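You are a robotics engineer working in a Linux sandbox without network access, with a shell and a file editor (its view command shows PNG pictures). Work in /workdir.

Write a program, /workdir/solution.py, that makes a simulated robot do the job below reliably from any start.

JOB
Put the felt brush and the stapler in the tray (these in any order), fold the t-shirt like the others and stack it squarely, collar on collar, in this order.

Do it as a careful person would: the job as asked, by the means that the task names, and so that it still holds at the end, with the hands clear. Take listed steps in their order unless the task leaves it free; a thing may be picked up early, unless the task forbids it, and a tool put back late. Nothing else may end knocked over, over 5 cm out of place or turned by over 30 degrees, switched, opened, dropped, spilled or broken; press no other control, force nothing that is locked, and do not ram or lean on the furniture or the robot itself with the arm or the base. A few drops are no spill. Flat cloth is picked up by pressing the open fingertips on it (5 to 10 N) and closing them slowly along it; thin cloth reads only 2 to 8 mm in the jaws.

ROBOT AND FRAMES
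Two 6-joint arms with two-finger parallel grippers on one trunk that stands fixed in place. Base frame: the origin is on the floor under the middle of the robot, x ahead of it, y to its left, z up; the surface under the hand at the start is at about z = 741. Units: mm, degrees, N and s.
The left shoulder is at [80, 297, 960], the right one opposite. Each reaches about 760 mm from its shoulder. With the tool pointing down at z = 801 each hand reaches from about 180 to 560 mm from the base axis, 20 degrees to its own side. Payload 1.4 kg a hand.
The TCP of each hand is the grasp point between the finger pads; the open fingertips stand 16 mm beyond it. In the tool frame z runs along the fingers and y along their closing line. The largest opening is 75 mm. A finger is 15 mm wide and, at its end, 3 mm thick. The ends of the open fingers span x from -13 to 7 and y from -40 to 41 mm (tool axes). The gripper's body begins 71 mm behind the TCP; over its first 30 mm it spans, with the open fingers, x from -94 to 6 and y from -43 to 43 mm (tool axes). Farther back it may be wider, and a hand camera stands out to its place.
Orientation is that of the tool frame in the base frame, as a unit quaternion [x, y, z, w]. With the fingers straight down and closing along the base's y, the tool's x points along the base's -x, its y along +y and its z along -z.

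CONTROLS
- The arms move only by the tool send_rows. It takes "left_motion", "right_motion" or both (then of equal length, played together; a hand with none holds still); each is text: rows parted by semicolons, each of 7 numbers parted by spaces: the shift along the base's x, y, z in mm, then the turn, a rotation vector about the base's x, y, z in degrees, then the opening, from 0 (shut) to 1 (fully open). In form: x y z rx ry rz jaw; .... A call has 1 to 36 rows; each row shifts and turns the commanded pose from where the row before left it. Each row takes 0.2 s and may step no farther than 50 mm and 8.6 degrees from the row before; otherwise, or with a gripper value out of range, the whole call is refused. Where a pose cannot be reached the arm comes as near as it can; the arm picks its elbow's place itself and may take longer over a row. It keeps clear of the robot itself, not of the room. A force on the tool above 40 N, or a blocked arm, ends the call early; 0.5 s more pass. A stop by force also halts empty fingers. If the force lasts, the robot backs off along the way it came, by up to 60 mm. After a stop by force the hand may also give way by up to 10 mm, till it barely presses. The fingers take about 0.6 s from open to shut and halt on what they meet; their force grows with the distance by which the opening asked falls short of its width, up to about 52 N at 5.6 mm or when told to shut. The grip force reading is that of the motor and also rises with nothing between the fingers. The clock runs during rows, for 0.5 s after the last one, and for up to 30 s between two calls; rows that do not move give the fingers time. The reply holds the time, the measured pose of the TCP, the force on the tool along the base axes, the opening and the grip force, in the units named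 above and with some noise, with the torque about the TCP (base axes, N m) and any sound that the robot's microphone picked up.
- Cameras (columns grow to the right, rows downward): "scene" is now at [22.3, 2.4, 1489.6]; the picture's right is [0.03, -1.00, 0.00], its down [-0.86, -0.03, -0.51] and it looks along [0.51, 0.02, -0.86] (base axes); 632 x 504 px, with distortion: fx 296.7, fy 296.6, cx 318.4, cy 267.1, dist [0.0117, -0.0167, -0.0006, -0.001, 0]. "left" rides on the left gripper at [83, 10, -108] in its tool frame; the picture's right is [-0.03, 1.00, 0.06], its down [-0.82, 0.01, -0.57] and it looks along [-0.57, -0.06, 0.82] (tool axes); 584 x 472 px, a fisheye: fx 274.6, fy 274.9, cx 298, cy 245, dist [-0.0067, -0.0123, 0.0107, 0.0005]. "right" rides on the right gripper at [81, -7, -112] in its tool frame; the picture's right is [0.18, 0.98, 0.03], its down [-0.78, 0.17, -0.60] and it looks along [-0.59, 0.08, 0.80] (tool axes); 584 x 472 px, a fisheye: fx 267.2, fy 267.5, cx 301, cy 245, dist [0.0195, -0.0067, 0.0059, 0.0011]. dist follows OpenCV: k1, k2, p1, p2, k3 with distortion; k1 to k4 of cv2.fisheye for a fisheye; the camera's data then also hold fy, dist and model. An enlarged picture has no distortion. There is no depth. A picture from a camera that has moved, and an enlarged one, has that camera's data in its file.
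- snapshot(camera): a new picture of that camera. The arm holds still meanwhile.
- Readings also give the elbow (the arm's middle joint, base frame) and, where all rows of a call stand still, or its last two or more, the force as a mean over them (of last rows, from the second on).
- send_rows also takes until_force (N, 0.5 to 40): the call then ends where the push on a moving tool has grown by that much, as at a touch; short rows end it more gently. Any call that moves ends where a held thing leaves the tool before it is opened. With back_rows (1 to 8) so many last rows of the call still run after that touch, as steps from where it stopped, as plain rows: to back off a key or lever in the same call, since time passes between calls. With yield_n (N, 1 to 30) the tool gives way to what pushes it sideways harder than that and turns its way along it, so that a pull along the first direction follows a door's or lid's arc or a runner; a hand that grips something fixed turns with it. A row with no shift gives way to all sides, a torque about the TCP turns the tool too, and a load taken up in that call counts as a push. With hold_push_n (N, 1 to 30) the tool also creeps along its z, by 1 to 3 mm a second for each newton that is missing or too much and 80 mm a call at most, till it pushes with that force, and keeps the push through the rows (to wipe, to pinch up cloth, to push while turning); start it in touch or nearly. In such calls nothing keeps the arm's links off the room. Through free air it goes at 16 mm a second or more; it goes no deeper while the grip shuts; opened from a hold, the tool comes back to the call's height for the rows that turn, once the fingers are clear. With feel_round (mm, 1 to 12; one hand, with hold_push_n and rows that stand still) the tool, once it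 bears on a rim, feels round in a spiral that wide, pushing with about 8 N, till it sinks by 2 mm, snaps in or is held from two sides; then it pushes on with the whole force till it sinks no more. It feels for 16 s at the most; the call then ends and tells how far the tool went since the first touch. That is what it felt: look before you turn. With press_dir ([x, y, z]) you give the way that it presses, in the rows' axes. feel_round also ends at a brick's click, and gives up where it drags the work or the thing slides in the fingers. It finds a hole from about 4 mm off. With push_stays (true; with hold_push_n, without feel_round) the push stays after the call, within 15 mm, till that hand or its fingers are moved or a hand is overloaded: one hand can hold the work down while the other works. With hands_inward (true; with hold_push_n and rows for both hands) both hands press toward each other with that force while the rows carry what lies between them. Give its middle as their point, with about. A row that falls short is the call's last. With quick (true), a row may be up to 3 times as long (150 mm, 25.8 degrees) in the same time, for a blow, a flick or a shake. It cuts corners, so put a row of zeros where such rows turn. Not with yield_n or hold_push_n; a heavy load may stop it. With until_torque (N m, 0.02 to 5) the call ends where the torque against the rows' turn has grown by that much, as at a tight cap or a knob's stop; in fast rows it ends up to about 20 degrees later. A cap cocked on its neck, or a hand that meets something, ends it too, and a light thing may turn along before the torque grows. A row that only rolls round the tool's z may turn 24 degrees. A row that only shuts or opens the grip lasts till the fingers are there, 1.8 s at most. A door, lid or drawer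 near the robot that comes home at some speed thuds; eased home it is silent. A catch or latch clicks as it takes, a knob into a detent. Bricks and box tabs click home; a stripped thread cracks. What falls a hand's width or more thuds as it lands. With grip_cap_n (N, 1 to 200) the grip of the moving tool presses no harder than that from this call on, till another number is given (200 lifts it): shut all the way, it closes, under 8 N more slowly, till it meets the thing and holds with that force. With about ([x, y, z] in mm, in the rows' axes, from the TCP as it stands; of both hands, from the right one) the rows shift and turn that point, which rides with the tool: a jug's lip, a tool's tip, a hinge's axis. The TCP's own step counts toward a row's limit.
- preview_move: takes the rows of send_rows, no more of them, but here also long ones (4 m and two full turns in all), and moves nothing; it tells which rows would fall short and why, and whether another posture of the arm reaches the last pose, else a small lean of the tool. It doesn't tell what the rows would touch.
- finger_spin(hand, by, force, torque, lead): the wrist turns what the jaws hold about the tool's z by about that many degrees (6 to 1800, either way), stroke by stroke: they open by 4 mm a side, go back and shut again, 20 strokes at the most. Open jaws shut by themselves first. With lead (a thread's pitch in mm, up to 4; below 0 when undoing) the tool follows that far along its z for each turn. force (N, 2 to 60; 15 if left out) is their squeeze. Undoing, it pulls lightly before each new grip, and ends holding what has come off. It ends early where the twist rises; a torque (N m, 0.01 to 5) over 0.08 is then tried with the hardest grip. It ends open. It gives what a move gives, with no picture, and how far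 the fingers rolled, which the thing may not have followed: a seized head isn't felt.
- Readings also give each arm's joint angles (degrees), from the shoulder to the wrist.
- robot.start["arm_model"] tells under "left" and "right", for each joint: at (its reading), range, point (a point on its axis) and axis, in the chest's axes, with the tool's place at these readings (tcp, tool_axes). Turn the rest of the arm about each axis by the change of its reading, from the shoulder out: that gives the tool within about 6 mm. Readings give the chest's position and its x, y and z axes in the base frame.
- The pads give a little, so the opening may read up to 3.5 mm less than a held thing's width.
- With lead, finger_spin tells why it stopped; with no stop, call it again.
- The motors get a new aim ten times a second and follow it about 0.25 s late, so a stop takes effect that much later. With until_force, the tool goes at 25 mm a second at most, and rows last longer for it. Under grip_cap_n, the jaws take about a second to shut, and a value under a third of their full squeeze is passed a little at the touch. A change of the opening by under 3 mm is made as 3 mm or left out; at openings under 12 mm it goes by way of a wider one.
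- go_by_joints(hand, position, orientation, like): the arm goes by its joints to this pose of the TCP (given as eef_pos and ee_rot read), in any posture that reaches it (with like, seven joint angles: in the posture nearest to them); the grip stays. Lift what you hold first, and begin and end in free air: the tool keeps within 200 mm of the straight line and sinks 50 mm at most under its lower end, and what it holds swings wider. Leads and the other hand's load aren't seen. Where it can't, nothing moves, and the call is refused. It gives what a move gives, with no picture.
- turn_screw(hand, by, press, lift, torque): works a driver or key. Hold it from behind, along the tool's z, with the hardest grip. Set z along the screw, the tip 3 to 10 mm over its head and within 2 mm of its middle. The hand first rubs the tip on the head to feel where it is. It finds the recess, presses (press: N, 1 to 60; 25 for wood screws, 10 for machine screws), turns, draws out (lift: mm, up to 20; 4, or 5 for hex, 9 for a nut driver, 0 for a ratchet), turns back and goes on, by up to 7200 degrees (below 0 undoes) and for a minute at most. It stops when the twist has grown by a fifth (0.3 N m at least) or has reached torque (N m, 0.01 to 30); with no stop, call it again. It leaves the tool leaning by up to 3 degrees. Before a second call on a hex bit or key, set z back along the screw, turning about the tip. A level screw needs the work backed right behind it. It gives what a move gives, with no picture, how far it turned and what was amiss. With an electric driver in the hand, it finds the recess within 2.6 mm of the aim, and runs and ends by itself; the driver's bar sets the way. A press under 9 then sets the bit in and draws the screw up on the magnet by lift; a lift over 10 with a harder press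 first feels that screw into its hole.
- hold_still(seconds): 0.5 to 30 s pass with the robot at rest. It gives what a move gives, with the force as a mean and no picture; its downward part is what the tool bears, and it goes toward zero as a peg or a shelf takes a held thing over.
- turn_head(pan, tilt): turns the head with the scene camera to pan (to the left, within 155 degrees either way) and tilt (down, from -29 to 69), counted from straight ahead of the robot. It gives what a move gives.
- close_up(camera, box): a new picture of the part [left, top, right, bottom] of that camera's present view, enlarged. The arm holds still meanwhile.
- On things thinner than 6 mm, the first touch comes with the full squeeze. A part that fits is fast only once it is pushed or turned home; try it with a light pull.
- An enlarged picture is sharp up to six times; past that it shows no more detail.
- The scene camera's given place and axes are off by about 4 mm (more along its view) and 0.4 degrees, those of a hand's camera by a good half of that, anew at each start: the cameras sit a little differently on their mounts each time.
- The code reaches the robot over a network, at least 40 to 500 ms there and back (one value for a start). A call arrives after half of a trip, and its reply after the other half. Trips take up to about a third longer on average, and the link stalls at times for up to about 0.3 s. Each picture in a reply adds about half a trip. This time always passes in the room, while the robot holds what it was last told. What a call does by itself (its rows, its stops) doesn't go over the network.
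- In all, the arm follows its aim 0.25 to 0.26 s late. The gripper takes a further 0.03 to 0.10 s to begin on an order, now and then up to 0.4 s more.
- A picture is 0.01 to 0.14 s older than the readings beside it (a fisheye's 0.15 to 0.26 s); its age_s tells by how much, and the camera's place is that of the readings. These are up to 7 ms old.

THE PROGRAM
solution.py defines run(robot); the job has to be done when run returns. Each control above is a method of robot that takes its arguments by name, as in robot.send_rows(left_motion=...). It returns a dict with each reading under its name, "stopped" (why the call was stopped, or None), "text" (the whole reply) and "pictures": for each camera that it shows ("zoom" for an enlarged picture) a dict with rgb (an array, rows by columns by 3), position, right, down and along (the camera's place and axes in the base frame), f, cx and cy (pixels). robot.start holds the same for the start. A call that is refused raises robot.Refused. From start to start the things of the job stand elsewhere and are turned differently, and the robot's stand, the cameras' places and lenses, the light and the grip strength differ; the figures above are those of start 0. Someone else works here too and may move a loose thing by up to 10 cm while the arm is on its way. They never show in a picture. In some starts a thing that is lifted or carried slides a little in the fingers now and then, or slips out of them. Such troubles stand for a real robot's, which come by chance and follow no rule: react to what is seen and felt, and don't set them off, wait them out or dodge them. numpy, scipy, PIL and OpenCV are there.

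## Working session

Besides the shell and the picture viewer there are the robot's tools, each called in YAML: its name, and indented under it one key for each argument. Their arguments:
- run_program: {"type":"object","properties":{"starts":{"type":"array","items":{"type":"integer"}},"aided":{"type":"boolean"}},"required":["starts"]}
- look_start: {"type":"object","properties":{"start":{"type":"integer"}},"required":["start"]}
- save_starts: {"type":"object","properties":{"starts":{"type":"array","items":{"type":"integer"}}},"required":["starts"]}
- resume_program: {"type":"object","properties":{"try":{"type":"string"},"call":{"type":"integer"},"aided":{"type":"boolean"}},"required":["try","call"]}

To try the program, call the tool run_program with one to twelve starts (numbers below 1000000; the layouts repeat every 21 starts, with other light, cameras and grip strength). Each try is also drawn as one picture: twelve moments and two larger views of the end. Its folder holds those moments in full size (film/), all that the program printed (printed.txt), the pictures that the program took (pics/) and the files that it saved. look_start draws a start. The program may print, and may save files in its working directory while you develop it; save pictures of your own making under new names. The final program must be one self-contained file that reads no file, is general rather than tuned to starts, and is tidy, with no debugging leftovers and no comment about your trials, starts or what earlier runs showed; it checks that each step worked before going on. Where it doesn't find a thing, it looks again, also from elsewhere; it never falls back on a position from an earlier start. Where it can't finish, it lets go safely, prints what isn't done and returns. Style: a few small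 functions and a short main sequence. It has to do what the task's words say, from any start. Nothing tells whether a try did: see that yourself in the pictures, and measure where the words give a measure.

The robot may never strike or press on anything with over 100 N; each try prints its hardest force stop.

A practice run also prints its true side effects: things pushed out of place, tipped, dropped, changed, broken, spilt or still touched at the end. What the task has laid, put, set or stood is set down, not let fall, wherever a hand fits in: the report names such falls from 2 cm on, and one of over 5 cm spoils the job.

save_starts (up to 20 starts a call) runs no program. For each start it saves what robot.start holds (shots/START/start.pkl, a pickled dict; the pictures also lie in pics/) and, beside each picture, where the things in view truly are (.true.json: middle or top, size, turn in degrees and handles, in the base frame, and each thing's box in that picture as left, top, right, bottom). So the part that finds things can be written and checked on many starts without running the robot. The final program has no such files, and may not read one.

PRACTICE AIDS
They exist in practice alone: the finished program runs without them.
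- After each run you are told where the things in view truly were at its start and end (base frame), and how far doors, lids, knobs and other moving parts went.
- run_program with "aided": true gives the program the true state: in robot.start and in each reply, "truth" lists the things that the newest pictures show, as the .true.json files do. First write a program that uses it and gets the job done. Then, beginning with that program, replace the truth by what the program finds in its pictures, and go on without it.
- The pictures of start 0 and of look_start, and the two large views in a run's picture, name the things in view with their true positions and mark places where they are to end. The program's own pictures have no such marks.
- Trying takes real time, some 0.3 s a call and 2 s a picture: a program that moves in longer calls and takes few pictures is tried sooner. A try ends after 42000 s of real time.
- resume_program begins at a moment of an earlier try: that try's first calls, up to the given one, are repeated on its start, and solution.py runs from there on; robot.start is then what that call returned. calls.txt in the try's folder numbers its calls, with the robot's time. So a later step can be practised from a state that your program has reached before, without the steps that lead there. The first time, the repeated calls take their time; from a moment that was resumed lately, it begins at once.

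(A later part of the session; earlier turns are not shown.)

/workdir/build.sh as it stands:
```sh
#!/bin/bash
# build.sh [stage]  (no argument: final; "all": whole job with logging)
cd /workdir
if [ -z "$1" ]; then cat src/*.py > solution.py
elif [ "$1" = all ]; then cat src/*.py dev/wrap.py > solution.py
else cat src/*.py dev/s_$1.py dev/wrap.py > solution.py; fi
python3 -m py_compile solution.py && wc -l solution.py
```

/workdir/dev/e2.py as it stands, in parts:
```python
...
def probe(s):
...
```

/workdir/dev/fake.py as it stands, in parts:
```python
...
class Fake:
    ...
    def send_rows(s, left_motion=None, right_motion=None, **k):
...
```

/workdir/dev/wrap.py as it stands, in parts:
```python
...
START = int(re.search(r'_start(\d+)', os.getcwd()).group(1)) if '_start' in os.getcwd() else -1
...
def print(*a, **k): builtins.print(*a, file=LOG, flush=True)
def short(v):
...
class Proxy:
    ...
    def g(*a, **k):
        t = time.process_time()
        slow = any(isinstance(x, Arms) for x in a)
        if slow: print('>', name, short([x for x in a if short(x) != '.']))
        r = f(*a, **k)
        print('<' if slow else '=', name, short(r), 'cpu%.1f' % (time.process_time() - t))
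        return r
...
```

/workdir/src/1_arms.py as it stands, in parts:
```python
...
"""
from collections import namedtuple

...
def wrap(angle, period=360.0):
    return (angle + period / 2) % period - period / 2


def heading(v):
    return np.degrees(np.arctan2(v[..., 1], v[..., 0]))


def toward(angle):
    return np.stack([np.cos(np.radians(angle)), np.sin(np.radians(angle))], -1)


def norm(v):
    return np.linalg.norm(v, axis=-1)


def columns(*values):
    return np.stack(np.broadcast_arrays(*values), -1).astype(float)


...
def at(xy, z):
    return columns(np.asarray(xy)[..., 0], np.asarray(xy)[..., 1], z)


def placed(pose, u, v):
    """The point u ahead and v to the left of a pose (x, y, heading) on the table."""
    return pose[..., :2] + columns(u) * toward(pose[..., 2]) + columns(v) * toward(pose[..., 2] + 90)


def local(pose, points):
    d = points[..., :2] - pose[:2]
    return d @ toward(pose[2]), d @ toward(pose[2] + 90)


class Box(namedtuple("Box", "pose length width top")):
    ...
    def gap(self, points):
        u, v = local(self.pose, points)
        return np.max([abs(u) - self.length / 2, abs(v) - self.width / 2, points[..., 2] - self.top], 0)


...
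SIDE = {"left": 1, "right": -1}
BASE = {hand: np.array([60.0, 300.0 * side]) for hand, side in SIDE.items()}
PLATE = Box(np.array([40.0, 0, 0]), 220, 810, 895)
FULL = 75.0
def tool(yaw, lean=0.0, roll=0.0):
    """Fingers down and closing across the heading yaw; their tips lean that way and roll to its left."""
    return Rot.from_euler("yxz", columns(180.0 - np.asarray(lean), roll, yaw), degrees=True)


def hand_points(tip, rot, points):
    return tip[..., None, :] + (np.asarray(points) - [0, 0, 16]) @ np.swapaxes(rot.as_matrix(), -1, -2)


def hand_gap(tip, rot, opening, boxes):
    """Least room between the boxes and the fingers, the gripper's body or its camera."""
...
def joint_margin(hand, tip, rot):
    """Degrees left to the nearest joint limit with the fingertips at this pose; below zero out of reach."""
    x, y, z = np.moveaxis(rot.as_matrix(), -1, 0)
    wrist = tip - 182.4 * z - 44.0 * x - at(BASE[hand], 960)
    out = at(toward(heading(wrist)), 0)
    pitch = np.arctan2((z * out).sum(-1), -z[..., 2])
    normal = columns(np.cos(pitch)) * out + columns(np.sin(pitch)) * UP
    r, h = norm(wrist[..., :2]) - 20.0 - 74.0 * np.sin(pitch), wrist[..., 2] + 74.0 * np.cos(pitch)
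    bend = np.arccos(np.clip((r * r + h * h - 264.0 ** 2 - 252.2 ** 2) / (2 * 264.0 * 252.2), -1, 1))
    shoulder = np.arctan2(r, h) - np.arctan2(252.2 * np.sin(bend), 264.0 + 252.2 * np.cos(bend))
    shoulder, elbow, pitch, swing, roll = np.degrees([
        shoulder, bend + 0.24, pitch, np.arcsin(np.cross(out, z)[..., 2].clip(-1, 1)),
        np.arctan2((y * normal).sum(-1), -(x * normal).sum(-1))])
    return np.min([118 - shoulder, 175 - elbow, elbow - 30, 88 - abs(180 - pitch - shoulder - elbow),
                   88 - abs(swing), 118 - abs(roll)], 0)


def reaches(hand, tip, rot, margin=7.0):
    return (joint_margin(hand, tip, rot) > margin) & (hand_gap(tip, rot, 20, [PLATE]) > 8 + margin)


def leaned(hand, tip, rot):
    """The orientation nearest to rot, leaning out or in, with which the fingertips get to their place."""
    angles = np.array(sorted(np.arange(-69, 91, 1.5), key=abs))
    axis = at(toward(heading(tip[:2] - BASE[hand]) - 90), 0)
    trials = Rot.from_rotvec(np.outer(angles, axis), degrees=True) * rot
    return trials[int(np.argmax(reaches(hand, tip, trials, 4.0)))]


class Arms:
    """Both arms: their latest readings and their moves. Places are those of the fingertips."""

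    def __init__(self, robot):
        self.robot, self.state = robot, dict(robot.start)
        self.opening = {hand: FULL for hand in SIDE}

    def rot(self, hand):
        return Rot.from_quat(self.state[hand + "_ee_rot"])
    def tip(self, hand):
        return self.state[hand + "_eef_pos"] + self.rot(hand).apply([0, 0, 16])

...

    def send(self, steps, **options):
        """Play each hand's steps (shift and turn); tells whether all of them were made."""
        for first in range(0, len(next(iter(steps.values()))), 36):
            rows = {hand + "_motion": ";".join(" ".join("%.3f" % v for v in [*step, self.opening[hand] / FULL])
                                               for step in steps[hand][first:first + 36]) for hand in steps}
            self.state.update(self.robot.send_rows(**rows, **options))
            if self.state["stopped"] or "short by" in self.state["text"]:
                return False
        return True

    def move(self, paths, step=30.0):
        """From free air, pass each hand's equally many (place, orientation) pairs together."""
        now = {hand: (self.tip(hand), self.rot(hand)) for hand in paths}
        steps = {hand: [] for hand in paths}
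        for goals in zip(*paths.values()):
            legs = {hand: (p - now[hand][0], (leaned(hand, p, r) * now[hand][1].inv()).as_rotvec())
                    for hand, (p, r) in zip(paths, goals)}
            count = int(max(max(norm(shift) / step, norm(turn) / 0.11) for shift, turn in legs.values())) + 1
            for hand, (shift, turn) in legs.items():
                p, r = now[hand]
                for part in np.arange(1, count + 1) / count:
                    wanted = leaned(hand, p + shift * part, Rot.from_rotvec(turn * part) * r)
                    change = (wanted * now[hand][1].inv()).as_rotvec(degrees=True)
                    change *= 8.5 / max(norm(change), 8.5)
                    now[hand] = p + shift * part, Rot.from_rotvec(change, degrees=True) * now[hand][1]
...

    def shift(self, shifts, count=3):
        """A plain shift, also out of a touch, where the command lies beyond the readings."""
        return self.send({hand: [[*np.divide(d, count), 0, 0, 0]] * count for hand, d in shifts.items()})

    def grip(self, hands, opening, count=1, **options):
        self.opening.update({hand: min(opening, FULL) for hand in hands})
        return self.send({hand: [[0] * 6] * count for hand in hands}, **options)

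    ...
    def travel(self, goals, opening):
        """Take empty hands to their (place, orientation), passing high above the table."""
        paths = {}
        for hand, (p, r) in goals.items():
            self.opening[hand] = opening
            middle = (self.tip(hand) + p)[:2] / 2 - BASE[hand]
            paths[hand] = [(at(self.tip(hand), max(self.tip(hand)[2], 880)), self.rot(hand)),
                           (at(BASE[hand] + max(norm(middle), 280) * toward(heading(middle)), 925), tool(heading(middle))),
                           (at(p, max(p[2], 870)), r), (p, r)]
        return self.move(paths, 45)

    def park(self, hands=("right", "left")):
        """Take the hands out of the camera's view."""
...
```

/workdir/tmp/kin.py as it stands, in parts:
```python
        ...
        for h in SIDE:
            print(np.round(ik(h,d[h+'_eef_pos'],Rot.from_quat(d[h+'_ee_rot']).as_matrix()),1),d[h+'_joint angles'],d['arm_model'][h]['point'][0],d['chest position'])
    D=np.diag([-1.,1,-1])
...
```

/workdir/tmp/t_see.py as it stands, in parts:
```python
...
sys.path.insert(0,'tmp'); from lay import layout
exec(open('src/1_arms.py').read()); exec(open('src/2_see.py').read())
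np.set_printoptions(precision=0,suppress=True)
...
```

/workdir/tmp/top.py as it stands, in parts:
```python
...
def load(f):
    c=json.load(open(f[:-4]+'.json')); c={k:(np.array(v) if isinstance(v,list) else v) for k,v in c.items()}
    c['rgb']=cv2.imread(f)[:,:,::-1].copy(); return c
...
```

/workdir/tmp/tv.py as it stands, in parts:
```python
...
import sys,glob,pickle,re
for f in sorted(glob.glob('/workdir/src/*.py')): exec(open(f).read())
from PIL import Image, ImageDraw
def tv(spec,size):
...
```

```bash
cd /workdir
grep -h "short by" runs/01[01]_*/log.txt | grep -oE "(l|r) n[0-9]+ \[[^]]*\] R\([^)]*\)|(left|right) hand : row [0-9]+ \(row [0-9]+: [^;]*;" | tr '\n' ' ' | sed -E 's/; /;\n/g' | cut -c1-200 | head -30; sed -n 92,95p runs/011_start13/calls.txt | cut -c1-300; python3 - <<'EOF'
import glob,pickle
for f in sorted(glob.glob('/workdir/src/*.py')): exec(open(f).read().replace("    return np.min([118 - shoulder","    print(np.round([shoulder,elbow,180-pitch-shoulder-elbow,swing,roll]))\n    return np.min([118 - shoulder"))
for h,p,r in [('right',(658,-31.5,1006),(-16,36,37)),('right',(309,275,1182),(50,73,-3)),('right',(322,249,1167),(54,66,-10)),('right',(280,241,825),(54,29,-19)),('right',(275,234,844),(54,28,-19)),('right',(273,254,820),(72,27,-20)),('left',(396,416,1197),(40,28,-36)),('right',(303,-757,871),(-59,12,0))]:
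    print(h,p,r,end=' '); joint_margin(h,np.array(p,float),tool(*r)); print('    plate',hand_gap(np.array(p,float),tool(*r),20,[PLATE]).round())
m=pickle.load(open('/workdir/shots/0/start.pkl','rb'))['arm_model']['right']
print([j['range'] for j in m['joints']] if 'joints' in m else m)
EOF
grep -h -A3 "^done\|extent" runs/008_start{0,1,10}/log.txt | cut -c1-250 | head -20
```

```text
l n3 [387 -71.1 836] R(0,1,-2) left hand : row 3 (row 3: joint 4 at its end (1 is at the shoulder);
r n3 [332 -343 774] R(-3,40,-0) right hand : row 1 (row 1: the arm would meet the robot's body;
r n17 [331 -344 778] R(-3,40,-0) right hand : row 1 (row 1: the arm would meet the robot's body;
l n36 [375 103 1007] R(-26,8,-0) r n36 [658 -31.5 1006] R(-16,36,37) right hand : row 24 (row 24: the arm is stretched;
l n3 [371 105 1023] R(-25,8,-0) r n3 [657 -32.4 1013] R(-15,37,37) left hand : row 1 (row 1: joint 4 at its end (1 is at the shoulder);
right hand : row 1 (row 1: the arm is stretched;
r n8 [303 -757 871] R(-59,12,0) right hand : row 1 (row 1: joint 4 at its end (1 is at the shoulder);
r n8 [303 -757 871] R(-59,12,0) right hand : row 1 (row 1: joint 4 at its end (1 is at the shoulder);
l n21 [366 377 819] R(55,-11,-19) r n21 [280 241 825] R(54,29,-19) right hand : row 21 (row 21: the arm can't take that pose from this posture;
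l n3 [361 384 866] R(55,-11,-20) r n3 [275 234 844] R(54,28,-19) right hand : row 2 (row 2: the arm can't take that pose from this posture;
l n3 [256 -134 789] R(-25,0,-0) r n3 [541 -266 785] R(-25,1,0) left hand : row 3 (row 3: the arm would meet the other arm;
right hand : row 3 (row 3: the arm would meet the other arm;
l n2 [271 314 743] R(127,-22,-0) left hand : row 1 (row 1: the arm would meet the robot's body;
l n24 [271 314 745] R(128,-22,-0) left hand : row 1 (row 1: the arm would meet the robot's body;
l n24 [270 312 762] R(127,-22,0) left hand : row 1 (row 1: the arm would meet the robot's body;
l n23 [270 313 763] R(127,-22,0) left hand : row 1 (row 1: the arm would meet the robot's body;
l n36 [276 317 769] R(127,-22,-1) left hand : row 1 (row 1: the arm would meet the robot's body;
l n36 [398 395 1164] R(50,18,-37) r n36 [322 249 1167] R(54,66,-10) right hand : row 32 (row 32: the arm is stretched;
l n3 [395 397 1183] R(50,19,-37) r n3 [320 247 1173] R(53,67,-10) left hand : row 1 (row 1: joint 4 at its end (1 is at the shoulder);
right hand : row 1 (row 1: the arm is stretched;
l n33 [372 112 999] R(-25,7,-0) r n33 [642 -28.1 1004] R(-19,32,36) right hand : row 20 (row 20: the arm is stretched;
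l n3 [370 113 1016] R(-25,7,-1) r n3 [640 -27.2 1012] R(-18,32,36) left hand : row 1 (row 1: joint 4 at its end (1 is at the shoulder);
right hand : row 1 (row 1: the arm is stretched;
l n23 [278 409 752] R(136,-21,1) left hand : row 21 (row 21: the arm would meet the robot's body;
l n2 [278 409 751] R(136,-21,1) left hand : row 1 (row 1: the arm would meet the robot's body;
l n36 [396 409 1177] R(42,25,-36) r n36 [309 275 1182] R(50,73,-3) right hand : row 31 (row 31: the arm is stretched;
l n3 [396 416 1197] R(40,28,-36) r n3 [306 270 1185] R(49,72,-4) left hand : row 1 (row 1: joint 4 at its end (1 is at the shoulder);
right hand : row 1 (row 1: the arm is stretched;
l n36 [372 105 1007] R(-26,9,-1) r n36 [657 -32.8 1005] R(-16,36,36) right hand : row 24 (row 24: the arm is stretched;
l n3 [370 107 1022] R(-25,8,-1) r n3 [651 -34.5 1028] R(-15,37,37) left hand : row 1 (row 1: joint 4 at its end (1 is at the shoulder);
92 234.8 s send_rows
93 239.6 s send_rows
94 245.2 s send_rows
95 246.3 s send_rows
right (658, -31.5, 1006) (-16, 36, 37) [58. 25. 48.  2. 50.]
    plate 341.0
right (309, 275, 1182) (50, 73, -3) [ 44.  23.  42. -23.   4.]
    plate 220.0
right (322, 249, 1167) (54, 66, -10) [ 47.  14.  54. -19.  -2.]
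    plate 223.0
right (280, 241, 825) (54, 29, -19) [ 76.  19.  62. -26.  11.]
    plate 10.0
right (275, 234, 844) (54, 28, -19) [ 76.  14.  68. -26.  11.]
    plate 5.0
right (273, 254, 820) (72, 27, -20) [ 67.  37.  48. -19.  -6.]
    plate 25.0
left (396, 416, 1197) (40, 28, -36) [ 11.  45.  88. -29. -23.]
    plate 292.0
right (303, -757, 871) (-59, 12, 0) [71. 14. 84.  1. -3.]
    plate 236.0
{'at': [-27.24, 5.9, 0.0, 93.62, 80.37, 90.47, -27.36], 'range': [[-148.0, 173.0], [-88.0, 118.0], [0.0, 0.0], [2.0, 175.0], [-88.0, 88.0], [2.0, 178.0], [-118.0, 118.0]], 'point': [[60.0, -300.0, -40.9], [77.8, -309.1, 0.0], [77.8, -309.1, 0.0], [101.9, -321.6, 262.6], [325.6, -436.7, 281.2], [360.8, -454.9, 207.3], [325.6, -437.1, 171.9]], 'axis': [[0.0, 0.0, 1.0], [0.4578, 0.8891, 0.0], [0.0, 0.0, 0.0], [0.4578, 0.8891, 0.0], [0.4578, 0.8891, 0.0], [-0.8891, 0.4578, -0.0019], [-0.002, -0.0081, -1.0]], 'slides': [False, False, False, False, False, False, False], 'tcp': [281.4, -438.2, 41.0], 'tool_axes': [[-1.0, -0.002, 0.002], [-0.0021, 1.0, -0.0081], [-0.002, -0.0081, -1.0]]}
extent [-157.  140.] [-173.  228.] area 68272
print 391 172 [112.  26.] 36.9 expected [395. 173.] 38.990997314453125
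t74.2 r522 n19  | l [264 371 869] tilt20 F[1 0 0] w75.0 g0 
--
extent [-87. 154.] [-100.  121.] area 47340
print 400 -6 [ 74. 140.] 55.8 expected [405. -12.] 52.12501525878906
t81.9 r1399 n19  | l [275 190 874] tilt20 F[ 4 -1  1] w74.9 g0 
--
extent [-80. 167.] [-119.  117.] area 53132
print 406 -86 [ 80. 138.] 58.7 expected [408. -92.] 54.782405853271484
t76.6 r1217 n21  | l [277 110 869] tilt19 F[-2  2 -1] w74.9 g0 
```

```bash
cd /workdir && cat > tmp/src.py <<'EOF'
import glob,pickle,sys,time
sys.path.insert(0,'/workdir/tmp')
for f in sorted(glob.glob('/workdir/src/*.py')): exec(open(f).read())
I=lambda v: np.round(v).astype(int)
def eul(r): a=r.as_euler('yxz',degrees=True); return I([a[2],wrap(180-a[0]),a[1]])
EOF
python3 - <<'EOF'
exec(open('tmp/src.py').read())
for k in np.linspace(0,1,16):
    p=np.array([375,-130,1176.])*(1-k)+k*np.array([303,279,1176.]); r=leaned('right',p,tool(58,27,-15)); print(I(p),eul(r),I(joint_margin('right',p,r)),end=' | ')
print()
for k in np.linspace(0,1,11):
    p=np.array([470,-170,1015.])*(1-k)+k*np.array([655,-27,1000.]); r=leaned('right',p,tool(-80+55*k)); print(I(p),eul(r),I(joint_margin('right',p,r)),end=' | ')
EOF
sed -n '/> pinch/,/< fold_in/p' runs/011_start10/log.txt | cut -c1-150 | head -9
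```

```text
[ 375 -130 1176] [ 56  34 -19] 5 | [ 370 -103 1176] [ 56  36 -19] 7 | [ 365  -75 1176] [ 55  36 -18] 6 | [ 361  -48 1176] [ 55  37 -18] 7 | [ 356  -21 1176] [ 55  39 -18] 8 | [ 351    6 1176] [ 54  41 -17] 8 | [ 346   34 1176] [ 53  44 -17] 10 | [ 341   61 1176] [ 53  47 -16] 10 | [ 337   88 1176] [ 52  50 -15] 10 | [ 332  115 1176] [ 51  53 -14] 9 | [ 327  143 1176] [ 51  56 -13] 7 | [ 322  170 1176] [ 50  59 -11] 5 | [ 317  197 1176] [50 63 -9] 9 | [ 313  224 1176] [50 68 -7] 11 | [ 308  252 1176] [50 70 -6] 5 | [ 303  279 1176] [50 74 -3] 5 | 
[ 470 -170 1015] [-80  -1  10] 6 | [ 488 -156 1014] [-75  -1  12] 5 | [ 507 -141 1012] [-69   0  15] 7 | [ 526 -127 1010] [-63   2  18] 8 | [ 544 -113 1009] [-57   4  22] 11 | [ 562  -98 1008] [-51   8  26] 9 | [ 581  -84 1006] [-44  12  29] 8 | [ 600  -70 1004] [-36  17  32] 6 | [ 618  -56 1003] [-28  24  35] 11 | [ 636  -41 1002] [-20  31  36] 9 | [ 655  -27 1000] [-12  39  36] 6 | > pinch (741.0, {l:([482 151], R(-91,0,0)), r:([474 -165], R(-82,0,0))}, (48, 60, 72, 72), {l:1.3, r:1.3})
  #60 t106.5 r178 send_ | l n29 [482 152 777] R(-91,-0,0) F[-1  0  2] w47.6 | r n29 [475 -165 777] R(-82,-0,1) F[-1 -1  2] w47.8 
  #61 t107.6 r200 send_ | l n3 [483 151 742] R(-91,-0,0) F[ 1 -1  1] w47.6 | r n3 [474 -164 743] R(-82,-0,-0) F[ 2 -1  3] w47.8 
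  #62 t108.8 r235 send_ | l n3 [484 151 741] R(-91,-0,0) F[0 0 4] w47.6 | r n3 [474 -164 742] R(-82,-0,0) F[-2 -1  4] w47.8 
  #63 t111.0 r312 send_ | l n1 [486 152 739] R(-92,-0,1) F[-2  0  7] w1.8 | r n1 [478 -161 741] R(-82,-1,1) F[-3 -1  8] w3.4 
  #64 t111.9 r343 send_ | l n2 [480 154 746] R(-92,-1,-1) F[ 0  0 -1] w1.8 | r n2 [471 -163 750] R(-82,-1,-1) F[ 4  0 -2] w3.4 
< pinch None cpu0.2
  #65 t117.4 r497 send_ | l n36 [375 103 1007] R(-26,8,-0) F[0 0 0] w1.8 | r n36 [658 -31.5 1006] R(-16,36,37) F[0 0 0] w3.4 right hand : row 24 (row 
  #66 t118.3 r534 send_ | l n1 [374 104 1006] R(-25,8,-1) F[ 1 -1  0] w20.8 | r n1 [659 -32.0 1006] R(-15,36,36) F[0 0 0] w21.3 
```

```bash
cd /workdir && cat > tmp/ed.py <<'EOF'
def sub(f,a,b):
    f='/workdir/src/'+f; s=open(f).read(); assert s.count(a)==1,(f,a,s.count(a)); open(f,'w').write(s.replace(a,b))
def between(f,a,b,new):
    f='/workdir/src/'+f; s=open(f).read(); i=s.index(a); j=s.index(b,i+1) if b else len(s); open(f,'w').write(s[:i]+new+s[j:])
EOF
python3 - <<'EOF'
exec(open('/workdir/tmp/ed.py').read())
between('1_arms.py','def reaches','class Arms','''def clearance(hand, tip, rot):
    """How well the arm takes a pose: the degrees left in its joints or the mm left to the robot's plate."""
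    return np.minimum(joint_margin(hand, tip, rot), hand_gap(tip, rot, 20, [PLATE]) - 8)


def reaches(hand, tip, rot):
    return clearance(hand, tip, rot) > 7


def leaned(hand, tip, rot, margin):
    """The orientation near rot, leaning out or in, with which the fingertips get to their place with that clearance."""
    angles = np.arange(-69, 91, 1.5)
    axis = at(toward(heading(tip[:2] - BASE[hand]) - 90), 0)
    trials = Rot.from_rotvec(np.outer(angles, axis), degrees=True) * rot
    return trials[int(np.argmax(np.minimum(clearance(hand, tip, trials), margin) - 0.1 * abs(angles)))]


def spread(paths, step, margin):
    """Closely spaced poses, equally many for each hand, along their paths of (place, orientation)."""
    poses = {hand: [] for hand in paths}
    for legs in zip(*[zip(path, path[1:]) for path in paths.values()]):
        changes = [(q - p, (s * r.inv()).as_rotvec()) for (p, r), (q, s) in legs]
        count = int(max(max(norm(shift) / step, norm(turn) / 0.11) for shift, turn in changes)) + 1
        for hand, ((p, r), _), (shift, turn) in zip(paths, legs, changes):
            poses[hand] += [(p + shift * part, leaned(hand, p + shift * part, Rot.from_rotvec(turn * part) * r, margin))
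                            for part in np.arange(1, count + 1) / count]
    return poses


def steps_through(tip, rot, poses):
    """The shifts and turns of the TCP that lead from a pose of the fingertips through the others."""
    steps, tcp = [], tip - rot.apply([0, 0, 16])
    for p, r in poses:
        turn = (r * rot.inv()).as_rotvec(degrees=True)
        turn *= 8.5 / max(norm(turn), 8.5)
        rot = Rot.from_rotvec(turn, degrees=True) * rot
        shift = p - rot.apply([0, 0, 16]) - tcp
        shift *= 49.5 / max(norm(shift), 49.5)
        tcp = tcp + shift
        steps.append([*shift, *turn])
    return steps


''')
between('1_arms.py','    def send','    def shift','''    def send(self, steps, **options):
        """Play each hand's steps; gives the number of those left over after a stop or a row that fell short."""
        count = len(next(iter(steps.values())))
        for first in range(0, count, 36):
            rows = {hand + "_motion": ";".join(" ".join("%.3f" % v for v in [*step, self.opening[hand] / FULL])
                                               for step in steps[hand][first:first + 36]) for hand in steps}
            self.state.update(self.robot.send_rows(**rows, **options))
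            if self.state["stopped"] or "short by" in self.state["text"]:
                row = re.search(r"row (\\d+)", self.state["text"])
                return count - first - (int(row.group(1)) if row else 0)
        return 0

    def move(self, paths, step=30.0, margin=5.0):
        """Pass each hand's (place, orientation) pairs together, starting in free air; tells whether all arrived."""
        poses = spread({hand: [(self.tip(hand), self.rot(hand)), *path] for hand, path in paths.items()}, step, margin)
        for _ in range(6):
            left_over = self.send({hand: steps_through(self.tip(hand), self.rot(hand), poses[hand]) for hand in paths})
            astray = self.state["stopped"] or any(norm(self.tip(hand) - poses[hand][::-1][left_over % len(poses[hand])][0]) > 50 for hand in paths)
            if astray or not left_over:
                return not astray
            poses = {hand: poses[hand][-left_over:] for hand in paths}
        return False

''')
sub('1_arms.py','from collections import namedtuple','import re\nfrom collections import namedtuple')
sub('1_arms.py','''        return self.send({hand: [[*np.divide(d, count), 0, 0, 0]] * count for hand, d in shifts.items()})''','''        self.send({hand: [[*np.divide(d, count), 0, 0, 0]] * count for hand, d in shifts.items()})''')
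sub('1_arms.py','''        return self.send({hand: [[0] * 6] * count for hand in hands}, **options)''','''        self.send({hand: [[0] * 6] * count for hand in hands}, **options)''')
sub('1_arms.py','return self.move(paths, 45)','return self.move(paths, 42)')
EOF
cat > dev/s_probe.py <<'EOF'


def preview(arms, paths):
    rows = {}
    for h, path in paths.items():
        p, r = arms.tip(h), arms.rot(h); out = []
        for q, s in path:
            out.append([*((q - s.apply([0, 0, 16])) - (p - r.apply([0, 0, 16]))), *(s * r.inv()).as_rotvec(degrees=True), arms.opening[h] / FULL]); p, r = q, s
        rows[h + '_motion'] = ';'.join(' '.join('%.3f' % v for v in o) for o in out)
    return arms.robot.r.preview_move(**rows)['text']

def stage(robot):
    arms = Arms(robot); arms.park()
    hand = 'left' if START % 2 else 'right'; s = SIDE[hand]
    arms.travel({hand: (np.array([380., 300 * s, 900]), tool(0))}, 75 if START % 4 < 2 else 5)
    robot.send_rows(**{hand + '_motion': ';'.join(['0 0 3 0 0 0 %.2f' % (arms.opening[hand] / 75)] * 20)}, until_force=0.5)
    arms.grip([hand], arms.opening[hand], 2)
    rng = np.random.default_rng(START); out = []
    while len(out) < 250:
        r = tool(s * rng.uniform(-150, 150), rng.uniform(-30, 60), rng.uniform(-25, 25)); y, z = s * rng.uniform(-300, 470), rng.uniform(740, 860)
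        P = columns(np.arange(420, 179, -10), y, z); g = hand_gap(P, r, 20, [PLATE])
        k = int(np.argmax(g < 0)) if (g < 0).any() else len(P) - 1
        P = P[max(k - 7, 0):k + 2]
        if joint_margin(hand, P, r).min() < 3 or g[0] < 40: continue
        mid = np.array([400., (y + 300 * s) / 2, 880])
        t = preview(arms, {hand: [(mid, leaned(hand, mid, tool(heading(mid[:2] - BASE[hand])), 10))] + [(p, r) for p in P]})
        out.append((hand, arms.opening[hand], P, r.as_quat(), t))
        if len(out) < 4: print(t)
    pickle.dump(out, open('probe.pkl', 'wb'))
EOF
./build.sh probe
```

```text
881 solution.py
```

run_program:
  starts: [1,2]
  aided: true

```text
start 1: the program ran to its end; ended at 42 s after 254 calls; force stops 0; side effects: none; picture: runs/012_start1/film.png
truly, at the start (base frame, mm): felt brush middle [534.0, -300.0, 761.0], turned -70.0 degrees; tray top [372.0, -333.0, 749.0], turned 93.0 degrees; stapler middle [725.0, 380.0, 761.0], turned -60.0 degrees; t-shirt middle [488.0, 68.0, 747.0], its own corners (two of the hem, then the upper outer ends) [[213.0, 228.0, 746.0], [245.0, -136.0, 747.0], [638.0, -194.0, 747.0], [590.0, 353.0, 747.0]], the middle of its top edge [711.0, 88.0, 746.0], 100% lying open; folded t-shirt middle [382.0, 477.0, 775.0], turned -68.0 degrees; folded t-shirt middle [391.0, 490.0, 755.0], turned -70.0 degrees; tray middle [372.0, -333.0, 758.0], turned -87.0 degrees
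truly, at the end (base frame, mm): felt brush middle [534.0, -300.0, 761.0], turned -70.0 degrees; tray top [372.0, -333.0, 749.0], turned 93.0 degrees; stapler middle [725.0, 380.0, 761.0], turned -60.0 degrees; t-shirt middle [488.0, 68.0, 747.0], its own corners (two of the hem, then the upper outer ends) [[213.0, 228.0, 746.0], [245.0, -136.0, 747.0], [638.0, -194.0, 747.0], [590.0, 353.0, 747.0]], the middle of its top edge [711.0, 88.0, 746.0], 100% lying open; folded t-shirt middle [382.0, 477.0, 775.0], turned -68.0 degrees; folded t-shirt middle [391.0, 490.0, 755.0], turned -70.0 degrees; tray middle [372.0, -333.0, 758.0], turned -87.0 degrees; stapler arm middle [725.0, 378.0, 788.0], turned to -0.0 degrees (shut 0.0, open 9.0)
truly, parts that move: stapler arm turns from 0 (shut) to 9 (open) degrees: -0 at the start, -0 to -0 on the way, -0 at the end

start 2: the program ran to its end; ended at 133 s after 254 calls; force stops 0; side effects: none; picture: runs/012_start2/film.png
truly, at the start (base frame, mm): felt brush middle [531.0, -294.0, 765.0], turned 9.0 degrees; tray top [347.0, -273.0, 753.0], turned 87.0 degrees; stapler middle [674.0, 476.0, 764.0], turned 3.0 degrees; t-shirt middle [471.0, 135.0, 751.0], its own corners (two of the hem, then the upper outer ends) [[213.0, 314.0, 750.0], [214.0, -48.0, 750.0], [516.0, -34.0, 767.0], [600.0, 406.0, 750.0]], the middle of its top edge [694.0, 130.0, 750.0], 99% lying open; folded t-shirt middle [333.0, 468.0, 779.0], turned -82.0 degrees; folded t-shirt middle [344.0, 479.0, 759.0], turned -84.0 degrees; tray middle [347.0, -273.0, 763.0], turned -93.0 degrees
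truly, at the end (base frame, mm): felt brush middle [531.0, -294.0, 765.0], turned 9.0 degrees; tray top [347.0, -273.0, 753.0], turned 87.0 degrees; stapler middle [674.0, 476.0, 764.0], turned 3.0 degrees; t-shirt middle [471.0, 135.0, 751.0], its own corners (two of the hem, then the upper outer ends) [[213.0, 314.0, 750.0], [214.0, -48.0, 750.0], [516.0, -34.0, 767.0], [600.0, 406.0, 750.0]], the middle of its top edge [694.0, 130.0, 750.0], 99% lying open; tray middle [347.0, -273.0, 763.0], turned -93.0 degrees; folded t-shirt middle [333.0, 468.0, 779.0], turned -82.0 degrees; folded t-shirt middle [344.0, 479.0, 759.0], turned -84.0 degrees
```

```bash
cd /workdir; cut -c1-700 runs/012_start1/log.txt
```

```text
  #1 t3.6 r2 send_ | l n13 [169 560 946] R(60,0,0) F[-1 -2 -1] w44.9 | r n13 [169 -559 946] R(-60,0,-0) F[-1  1 -1] w44.9 
  #2 t6.8 r4 send_ | l n12 [379 300 899] R(-0,-0,-0) F[-1  0  0] w74.9 
  #3 t7.8 r5 send_ | l n20 [380 300 900] R(-0,-0,-0) F[ 0 -1  0] w74.9 stopped in row 2 (left hand): the force on the tool changed by as much as was asked; the commanded pose now lies on the row's line, as far along as the tool got
  #4 t8.9 r6 send_ | l n2 [380 300 900] R(-0,-0,-0) F[0 0 1] w74.9 
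left hand would fall short: row 8, 9, 10 (row 8: the arm would meet the robot's body; short by 5.0 mm and 0.0 degrees; no clear posture reaches the last pose from here; it does with the tool turned by [-8.0, -4.0, -12.0] degrees about the base axes)
left hand would fall short: row 9, 10 (row 9: the arm would meet the robot's body; short by 10.0 mm and 0.0 degrees; no clear posture reaches the last pose from here; it does with the tool turned by [-10.0, 3.0, -10.0] degrees about the base axes)
left hand would fall short: row 7, 8, 9, 10 (row 7: the arm would meet the robot's body; short by 13.0 mm and 0.0 degrees; no clear posture reaches the last pose from here)
```

```bash
cd /workdir && cat > tmp/fitplate.py <<'EOF'
exec(open('tmp/src.py').read())
import collections
D=[];why=collections.Counter()
for s in (1,2):
    for h,o,P,q,t in pickle.load(open(f'runs/012_start{s}/probe.pkl','rb')):
        m=re.search(r'\(row (\d+): ([^;]*); short by ([\d.]+)',t); r=Rot.from_quat(q)
        why[m.group(2) if m else 'ok']+=1
        if not m: D.append((h,P[-1],r,0)); continue
        k=int(m.group(1))-2
        if 'body' in m.group(2): D.append((h,P[k]+[min(float(m.group(3)),14),0,0],r,1 if k>0 else 2))
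print(why)
for kind in (0,1,2):
    g=np.array([hand_gap(p,r,20,[PLATE]) for h,p,r,k in D if k==kind]); print(kind,len(g),np.percentile(g,[0,10,50,90,100]).round())
def feats(h,p,r):
    x,y,z=r.as_matrix().T; w=p-182.4*z-44*x
    return [PLATE.gap(w),PLATE.gap(hand_points(p,r,[[83,0,-108]]))[0]]
L=sorted([d for d in D if d[3]],key=lambda d:-hand_gap(d[1],d[2],20,[PLATE]))
for h,p,r,k in L[:50:2]+L[-6:]: print(h[0],k,I(p),eul(r),I(hand_gap(p,r,20,[PLATE])),I(feats(h,p,r)))
pickle.dump(D,open('tmp/plate.pkl','wb'))
EOF
python3 tmp/fitplate.py
```

```text
Counter({"the arm would meet the robot's body": 272, 'ok': 228})
0 228 [-20. -16.  -7.  20.  41.]
1 272 [-13.  -3.  13.  27.  39.]Traceback (most recent call last):
  File "/workdir/tmp/fitplate.py", line 13, in <module>
    g=np.array([hand_gap(p,r,20,[PLATE]) for h,p,r,k in D if k==kind]); print(kind,len(g),np.percentile(g,[0,10,50,90,100]).round())
                                                                                          ~~~~~~~~~~~~~^^^^^^^^^^^^^^^^^^^^
    return _quantile_unchecked(
        a, q, axis, out, overwrite_input, method, keepdims, weights)
    return _ureduce(a,
                    func=_quantile_ureduce_func,
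    ...<5 lines>...
                    overwrite_input=overwrite_input,
                    method=method)
    r = func(a, **kwargs)
    result = _quantile(arr,
                       quantiles=q,
    ...<2 lines>...
                       out=out,
                       weights=wgt)
    slices_having_nans = np.isnan(arr[-1, ...])
                                  ~~~^^^^^^^^^
IndexError: index -1 is out of bounds for axis 0 with size 0
```

```bash
cd /workdir && sed -i 's/for kind in (0,1,2)/for kind in (0,1)/; /^for h,p,r,k in L/d' tmp/fitplate.py && cat >> tmp/fitplate.py <<'EOF'
P=np.array([d[1] for d in D]); R=Rot.concatenate([d[2] for d in D]); K=np.array([d[3] for d in D])
def gap(x):
    s=x.reshape(-1,4); s=np.vstack([s,s*[1,-1,1,1]]); pts=hand_points(P,R,s[:,:3]); u,v=local(PLATE.pose,pts)
    d=np.stack([abs(u)-110,abs(v)-405,pts[...,2]-895],-1); e=norm(d.clip(0))+d.max(-1).clip(None,0)
    return (e-s[:,3]).min(1)
for x0 in ([[83,5,-108,35],[-44,0,-150,60],[-80,30,-60,20]],[[83,5,-108,35],[-44,0,-160,50],[-80,30,-60,20],[-10,30,-70,20]]):
    x0=np.ravel(x0).astype(float)
    f=optimize.least_squares(lambda x:np.r_[np.where(K,gap(x),np.minimum(gap(x),0)),(x-x0)*.05],x0,loss='soft_l1',f_scale=4)
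    g=gap(f.x); print(I(f.x).reshape(-1,4).tolist(),np.percentile(g[K>0],[0,2,10,50,90,98,100]).round(),np.percentile(g[K==0],[0,2,10]).round())
EOF
python3 tmp/fitplate.py
```

```text
Counter({"the arm would meet the robot's body": 272, 'ok': 228})
0 228 [-20. -16.  -7.  20.  41.]
1 272 [-13.  -3.  13.  27.  39.]
[[44, 0, -122, 47], [-37, 0, -139, 60], [-59, 39, -57, 28]] [-28. -18. -13.   5.  29.  51.  61.] [-29. -24. -17.]
[[116, -19, -146, -14], [-45, 0, -109, 62], [-59, 70, -35, -3], [23, 60, -29, -4]] [-26. -17.  -9.   2.  18.  29.  45.] [-26. -23. -14.]
```

```bash
cd /workdir && cat > tmp/fitplate2.py <<'EOF'
exec(open('tmp/src.py').read())
D=pickle.load(open('tmp/plate.pkl','rb'))
P=np.array([d[1] for d in D]); R=Rot.concatenate([d[2] for d in D]); K=np.array([d[3] for d in D]); H=np.array([d[0]=='left' for d in D])
g0=hand_gap(P,R,20,[PLATE]); E=np.array([eul(r) for r in R]); S=np.where(H,1,-1)
for nm,val,edges in (('y',P[:,1]*S,range(-300,500,100)),('yaw',E[:,0],range(-150,151,30)),('lean',E[:,1],range(-30,61,15)),('z',P[:,2],range(740,861,30))):
    for h in (True,False):
        print(nm,'LR'[not h],[(a,*I(np.percentile(g0[m],[10,90])).tolist()) for a,b in zip(edges,edges[1:]) for m in [(val>=a)&(val<b)&(K>0)&(H==h)] if m.sum()>1])
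def gap(x,m):
    s=x[3:].reshape(-1,4); pts=hand_points(P[m],R[m],s[:,:3])
    d=np.stack([pts[...,0]-x[0],abs(pts[...,1])-x[1],pts[...,2]-x[2]],-1); e=norm(d.clip(0))+d.max(-1).clip(None,0)
    return (e-s[:,3]).min(1)
for m in (H,~H):
    x0=np.r_[150,405,895,np.ravel([[83,0,-108,35],[-44,0,-150,60],[-80,40,-60,20],[-80,-40,-60,20],[0,40,-70,20],[0,-40,-70,20]])].astype(float)
    f=optimize.least_squares(lambda x:np.r_[np.where(K[m],gap(x,m),np.minimum(gap(x,m),0)),(x-x0)*.1],x0,loss='soft_l1',f_scale=4)
    g=gap(f.x,m); print(I(f.x[:3]),I(f.x[3:]).reshape(-1,4).tolist(),np.percentile(g[K[m]>0],[0,2,10,50,90,98,100]).round(),np.percentile(g[K[m]==0],[0,2,10]).round())
EOF
python3 tmp/fitplate2.py; sed -n 1,4p runs/012_start2/log.txt | cut -c1-200
```

```text
y L [(-300, 8, 18), (-200, 4, 28), (-100, 3, 25), (0, 1, 28), (100, 0, 29), (200, 1, 31), (300, 5, 27)]
y R [(-300, -5, 12), (-200, 1, 17), (-100, -5, 17), (0, -8, 15), (100, -7, 16), (200, 0, 15), (300, -9, 25)]
yaw L [(-150, 9, 30), (-120, 6, 29), (-90, 3, 31), (-60, 1, 27), (-30, -1, 23), (0, 11, 18), (30, 7, 27), (60, 16, 29), (90, -2, 29), (120, 16, 22)]
yaw R [(-150, 0, 23), (-120, 1, 8), (-90, -9, 15), (-60, -10, 25), (-30, 14, 19), (0, 0, 15), (30, 3, 13), (60, -7, 7), (90, -10, 10), (120, -7, 13)]
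lean L [(-30, 13, 29), (-15, -2, 30), (0, 1, 31), (15, 3, 28), (30, 2, 28), (45, 7, 21)]
lean R [(-30, -3, 12), (-15, -4, 11), (0, -9, 12), (15, -5, 15), (30, -8, 19), (45, -5, 16)]
z L [(740, 3, 29), (770, 4, 30), (800, 4, 27), (830, -1, 27)]
z R [(740, -2, 17), (770, -5, 16), (800, -8, 16), (830, -8, 18)]
[160 422 853] [[84, 8, -119, 21], [-2, 3, -120, 47], [-55, 12, -74, 66], [-77, -44, -61, 27], [-6, 28, -6, 26], [-16, -13, -42, 55]] [-9. -7. -3.  0.  5. 14. 19.] [-21. -10.  -3.]
[164 421 862] [[85, -7, -124, 14], [-29, -4, -82, 46], [-76, 23, -77, 23], [-75, -31, -60, 10], [3, 15, -62, 18], [38, -24, -14, -12]] [-10.  -6.  -3.   0.   3.  22.  27.] [-30.  -5.   2.]
  #1 t4.8 r3 send_ | l n19 [169 559 946] R(60,0,0) F[-1 -3 -1] w45.1 | r n19 [170 -559 944] R(-60,-0,-0) F[-2  4 -2] w45.1 
  #2 t8.5 r6 send_ | r n12 [382 -298 902] R(-0,0,0) F[3 0 1] w6.0 
  #3 t9.7 r7 send_ | r n20 [382 -298 902] R(0,0,-0) F[0 0 0] w6.0 stopped in row 1 (right hand): the force on the tool changed by as much as was asked; the commanded pose now lies on the row's line, a
  #4 t11.1 r8 send_ | r n2 [382 -298 902] R(0,0,-0) F[-1  1  0] w6.0 
```

```bash
cd /workdir && cat > tmp/fitplate3.py <<'EOF'
exec(open('tmp/src.py').read())
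D=pickle.load(open('tmp/plate.pkl','rb'))
P=np.array([d[1] for d in D]); R=Rot.concatenate([d[2] for d in D]); K=np.array([d[3] for d in D]); H=np.array([d[0]=='left' for d in D])
def gap(x):
    out=np.zeros(len(P))
    for m,o in ((H,75),(~H,5)):
        c=x[:4].copy(); b=x[4:8].copy(); c[1]=b[1]=0; f=x[8:12]+[0,o/2,0,0]; g=x[12:16]+[0,o/2,0,0]
        s=np.array([c,b,f,f*[1,-1,1,1],g,g*[1,-1,1,1]]); out[m]=(PLATE.gap(hand_points(P[m],R[m],s[:,:3]))-s[:,3]).min(1)
    return out
x0=np.ravel([[83,0,-108,35],[-44,0,-130,60],[-80,30,-50,20],[0,30,-55,20]]).astype(float)
def res(x): g=gap(x); return np.r_[np.where(K,np.where(g>0,3*g,g),np.minimum(g,0)*.5),(x-x0)*.2]
f=optimize.least_squares(res,x0)
g=gap(f.x); print(I(f.x).reshape(-1,4).tolist())
for m in (H,~H): print(np.percentile(g[m&(K>0)],[0,2,10,50,90,98,100]).round(),np.percentile(g[m&(K==0)],[0,2,10]).round())
for i in np.argsort(-g*K)[:8]: print(H[i],I(P[i]),eul(R[i]),I(g[i]))
EOF
python3 tmp/fitplate3.py
```

```text
[[68, 0, -113, 45], [-52, 0, -122, 52], [-75, 19, -58, 31], [5, 18, -35, 23]]
[-46. -31. -19.  -6.   3.   7.  14.] [-35. -33. -29.]
[-25. -23. -16.  -3.   6.  11.  28.] [-34. -31. -27.]
False [ 224 -363  843] [-33   4   1] 28
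True [190 193 798] [ 36 -28  22] 14
False [ 209 -279  826] [-58 -21  22] 12
False [ 232 -381  763] [-134  -28  -22] 11
True [ 196 -127  842] [-128   29  -18] 10
False [312  31 768] [-17  24  -3] 8
False [ 235 -129  794] [110 -27  14] 8
False [ 247 -217  765] [118 -30  20] 8
```

```bash
cd /workdir && python3 - <<'EOF'
exec(open('/workdir/tmp/ed.py').read())
between('1_arms.py','def clearance','def spread','''def clearance(hand, tip, rot, opening):
    """How well the arm takes a pose: the degrees left in its joints or the mm left to the robot's plate."""
    balls = np.array([(68, 0, -113, 45), (-52, 0, -122, 52)] + [(x, side * (opening / 2 + 19), z, radius) for side in (1, -1)
                                                                for x, z, radius in ((-75, -58, 31), (5, -35, 23))])
    return np.minimum(joint_margin(hand, tip, rot), (PLATE.gap(hand_points(tip, rot, balls[:, :3])) - balls[:, 3]).min(-1))


def reaches(hand, tip, rot):
    return clearance(hand, tip, rot, FULL) > 7


def leaned(hand, tip, rot, opening, margin):
    """The orientation near rot, leaning out or in, with which the fingertips get to their place with that clearance."""
    angles = np.arange(-69, 91, 1.5)
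    axis = at(toward(heading(tip[:2] - BASE[hand]) - 90), 0)
    trials = Rot.from_rotvec(np.outer(angles, axis), degrees=True) * rot
    return trials[int(np.argmax(np.minimum(clearance(hand, tip, trials, opening), margin) - 0.1 * abs(angles)))]


''')
sub('1_arms.py','def spread(paths, step, margin):','def spread(paths, openings, step, margin):')
sub('1_arms.py','Rot.from_rotvec(turn * part) * r, margin))','Rot.from_rotvec(turn * part) * r, openings[hand], margin))')
sub('1_arms.py','in paths.items()}, step, margin)','in paths.items()}, self.opening, step, margin)')
EOF
cat > dev/s_probe2.py <<'EOF'


def preview(arms, paths):
    rows = {}
    for h, path in paths.items():
        p, r = arms.tip(h), arms.rot(h); out = []
        for q, s in path:
            s = leaned(h, q, s, 5, 14)
            out.append([*((q - s.apply([0, 0, 16])) - (p - r.apply([0, 0, 16]))), *(s * r.inv()).as_rotvec(degrees=True), arms.opening[h] / FULL]); p, r = q, s
        rows[h + '_motion'] = ';'.join(' '.join('%.3f' % v for v in o) for o in out)
    t = arms.robot.r.preview_move(**rows)['text']
    m = re.findall(r'(\w)\w+ hand would fall short: row ([\d, ]+) \(row \d+: ([^;]*); short by (\d+)', t)
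    return ' '.join('%s%s:%s%s' % (h, r.replace(', ', ''), w.split()[-1][:4], d) for h, r, w, d in m[-1:]) or '.'

def stage(robot):
    arms = Arms(robot); arms.park(); z = 741
    arms.travel({'left': (np.array([390., 50, 900]), tool(62, -12)), 'right': (np.array([330., -200, 900]), tool(62, 27))}, 20)
    lean = {'right': 27, 'left': -12}
    if START == 1:
      for th in (50, 56, 62, 68, 74):
        print('theta', th)
        for x in (380, 400, 420, 440, 460):
            o = []
            for y in (230, 260, 290, 320, 350):
                g = np.array([x, y, th], float)
                line = [(72, 370, 15), (-140, 188, 0), (-45, 150, 8), (40, 70, 20), (88, 30, 20), (88, 90, 20)]
                o.append(preview(arms, {h: [(at(placed(g, u, v), z + 42 + hh), tool(th, lean[h], -roll)) for v, hh, roll in line] for h, u in (('right', -100), ('left', 68))}))
            print(x, ' | '.join(o))
    else:
      for th in (56, 62, 68):
        print('theta', th)
        for x in (385, 400, 415, 430):
            o = []
            for y in (-230, -200, -170, -140, -110):
                g = np.array([x, y, th], float)
                line = [(295, 260), (150, 130), (0, 20), (0, 80)]
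                o.append(preview(arms, {h: [(np.array([450., 100 + v, 1015]), tool(-70))] + [(at(placed(g, u, v), z + hh), tool(th - 90)) for u, hh in line] for h, v in (('right', -158), ('left', 158))}))
            print(x, ' | '.join(o))
EOF
./build.sh probe2
```

```text
892 solution.py
```

run_program:
  starts: [1,2]
  aided: true

```text
start 1: the program ran to its end; ended at 27 s after 127 calls; force stops 0; side effects: none; picture: runs/013_start1/film.png
truly, at the start (base frame, mm): felt brush middle [534.0, -300.0, 761.0], turned -70.0 degrees; tray top [372.0, -333.0, 749.0], turned 93.0 degrees; stapler middle [725.0, 380.0, 761.0], turned -60.0 degrees; t-shirt middle [488.0, 68.0, 747.0], its own corners (two of the hem, then the upper outer ends) [[213.0, 228.0, 746.0], [245.0, -136.0, 747.0], [638.0, -194.0, 747.0], [590.0, 353.0, 747.0]], the middle of its top edge [711.0, 88.0, 746.0], 100% lying open; folded t-shirt middle [382.0, 477.0, 775.0], turned -68.0 degrees; folded t-shirt middle [391.0, 490.0, 755.0], turned -70.0 degrees; tray middle [372.0, -333.0, 758.0], turned -87.0 degrees
truly, at the end (base frame, mm): felt brush middle [534.0, -300.0, 761.0], turned -70.0 degrees; tray top [372.0, -333.0, 749.0], turned 93.0 degrees; stapler middle [725.0, 380.0, 761.0], turned -60.0 degrees; t-shirt middle [488.0, 68.0, 747.0], its own corners (two of the hem, then the upper outer ends) [[213.0, 228.0, 746.0], [245.0, -136.0, 747.0], [638.0, -194.0, 747.0], [590.0, 353.0, 747.0]], the middle of its top edge [711.0, 88.0, 746.0], 100% lying open; tray middle [372.0, -333.0, 758.0], turned -87.0 degrees; folded t-shirt middle [382.0, 477.0, 775.0], turned -68.0 degrees

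start 2: the program ran to its end; ended at 41 s after 62 calls; force stops 0; side effects: none; picture: runs/013_start2/film.png
truly, at the start (base frame, mm): felt brush middle [531.0, -294.0, 765.0], turned 9.0 degrees; tray top [347.0, -273.0, 753.0], turned 87.0 degrees; stapler middle [674.0, 476.0, 764.0], turned 3.0 degrees; t-shirt middle [471.0, 135.0, 751.0], its own corners (two of the hem, then the upper outer ends) [[213.0, 314.0, 750.0], [214.0, -48.0, 750.0], [516.0, -34.0, 767.0], [600.0, 406.0, 750.0]], the middle of its top edge [694.0, 130.0, 750.0], 99% lying open; folded t-shirt middle [333.0, 468.0, 779.0], turned -82.0 degrees; folded t-shirt middle [344.0, 479.0, 759.0], turned -84.0 degrees; tray middle [347.0, -273.0, 763.0], turned -93.0 degrees
truly, at the end (base frame, mm): felt brush middle [531.0, -294.0, 765.0], turned 9.0 degrees; tray top [347.0, -273.0, 753.0], turned 87.0 degrees; stapler middle [674.0, 476.0, 764.0], turned 3.0 degrees; t-shirt middle [471.0, 135.0, 751.0], its own corners (two of the hem, then the upper outer ends) [[213.0, 314.0, 750.0], [214.0, -48.0, 750.0], [516.0, -34.0, 767.0], [600.0, 406.0, 750.0]], the middle of its top edge [694.0, 130.0, 750.0], 99% lying open; tray middle [347.0, -273.0, 763.0], turned -93.0 degrees; folded t-shirt middle [333.0, 468.0, 779.0], turned -82.0 degrees
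```

```bash
cd /workdir; cut -c1-200 runs/013_start{1,2}/log.txt
```

```text
  #1 t3.6 r2 send_ | l n13 [170 560 946] R(60,0,0) F[ 0 -2 -1] w44.9 | r n13 [169 -560 945] R(-60,0,-0) F[-1  0 -1] w44.9 
  #2 t9.6 r6 send_ | l n26 [389 50.8 900] R(62,-12,0) F[-3  2  0] w20.1 | r n26 [330 -201 900] R(62,27,0) F[0 0 0] w20.1 
theta 50
380 r56:post59 | r56:post62 | r56:post63 | r56:stre62 | r456:stre89
400 r56:post46 | r56:post57 | r56:post58 | r56:stre60 | r56:stre60
420 . | . | . | r5:body5 | r56:body18
440 . | . | . | . | r56:body13
460 . | . | . | . | .
theta 56
380 r56:post45 | r56:post53 | r56:post59 | r56:stre61 | r56:stre60
400 . | . | r56:post25 | r56:stre41 | r56:stre47
420 . | . | . | . | .
440 . | . | . | . | .
460 . | . | . | . | .
theta 62
380 . | . | r56:post36 | r56:stre48 | r56:stre50
400 . | . | . | . | .
420 . | . | . | . | .
440 . | . | . | . | .
460 . | . | . | . | .
theta 68
380 . | . | . | . | .
400 . | . | . | . | .
420 . | . | . | . | .
440 . | . | . | . | .
460 . | . | . | . | .
theta 74
380 . | . | . | . | .
400 . | . | . | . | .
420 . | . | . | . | .
440 . | . | . | . | .
460 . | . | . | . | .
  #1 t4.8 r3 send_ | l n19 [170 559 945] R(60,0,0) F[ 0 -1  0] w45.1 | r n19 [170 -560 943] R(-60,0,-0) F[0 0 0] w45.1 
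  #2 t11.3 r7 send_ | l n26 [389 51.9 901] R(62,-12,-0) F[-1  1  0] w20.1 | r n26 [330 -200 902] R(62,27,0) F[1 1 1] w20.1 
theta 56
385 . | . | . | . | .
400 . | . | . | . | .
415 . | . | . | . | .
430 . | . | . | . | .
theta 62
385 . | . | . | . | .
400 . | . | . | . | .
415 . | . | . | . | .
430 . | . | . | . | .
theta 68
385 l45:shou38 | . | . | . | .
400 . | . | . | . | .
415 . | . | . | . | .
430 . | . | . | . | .
```

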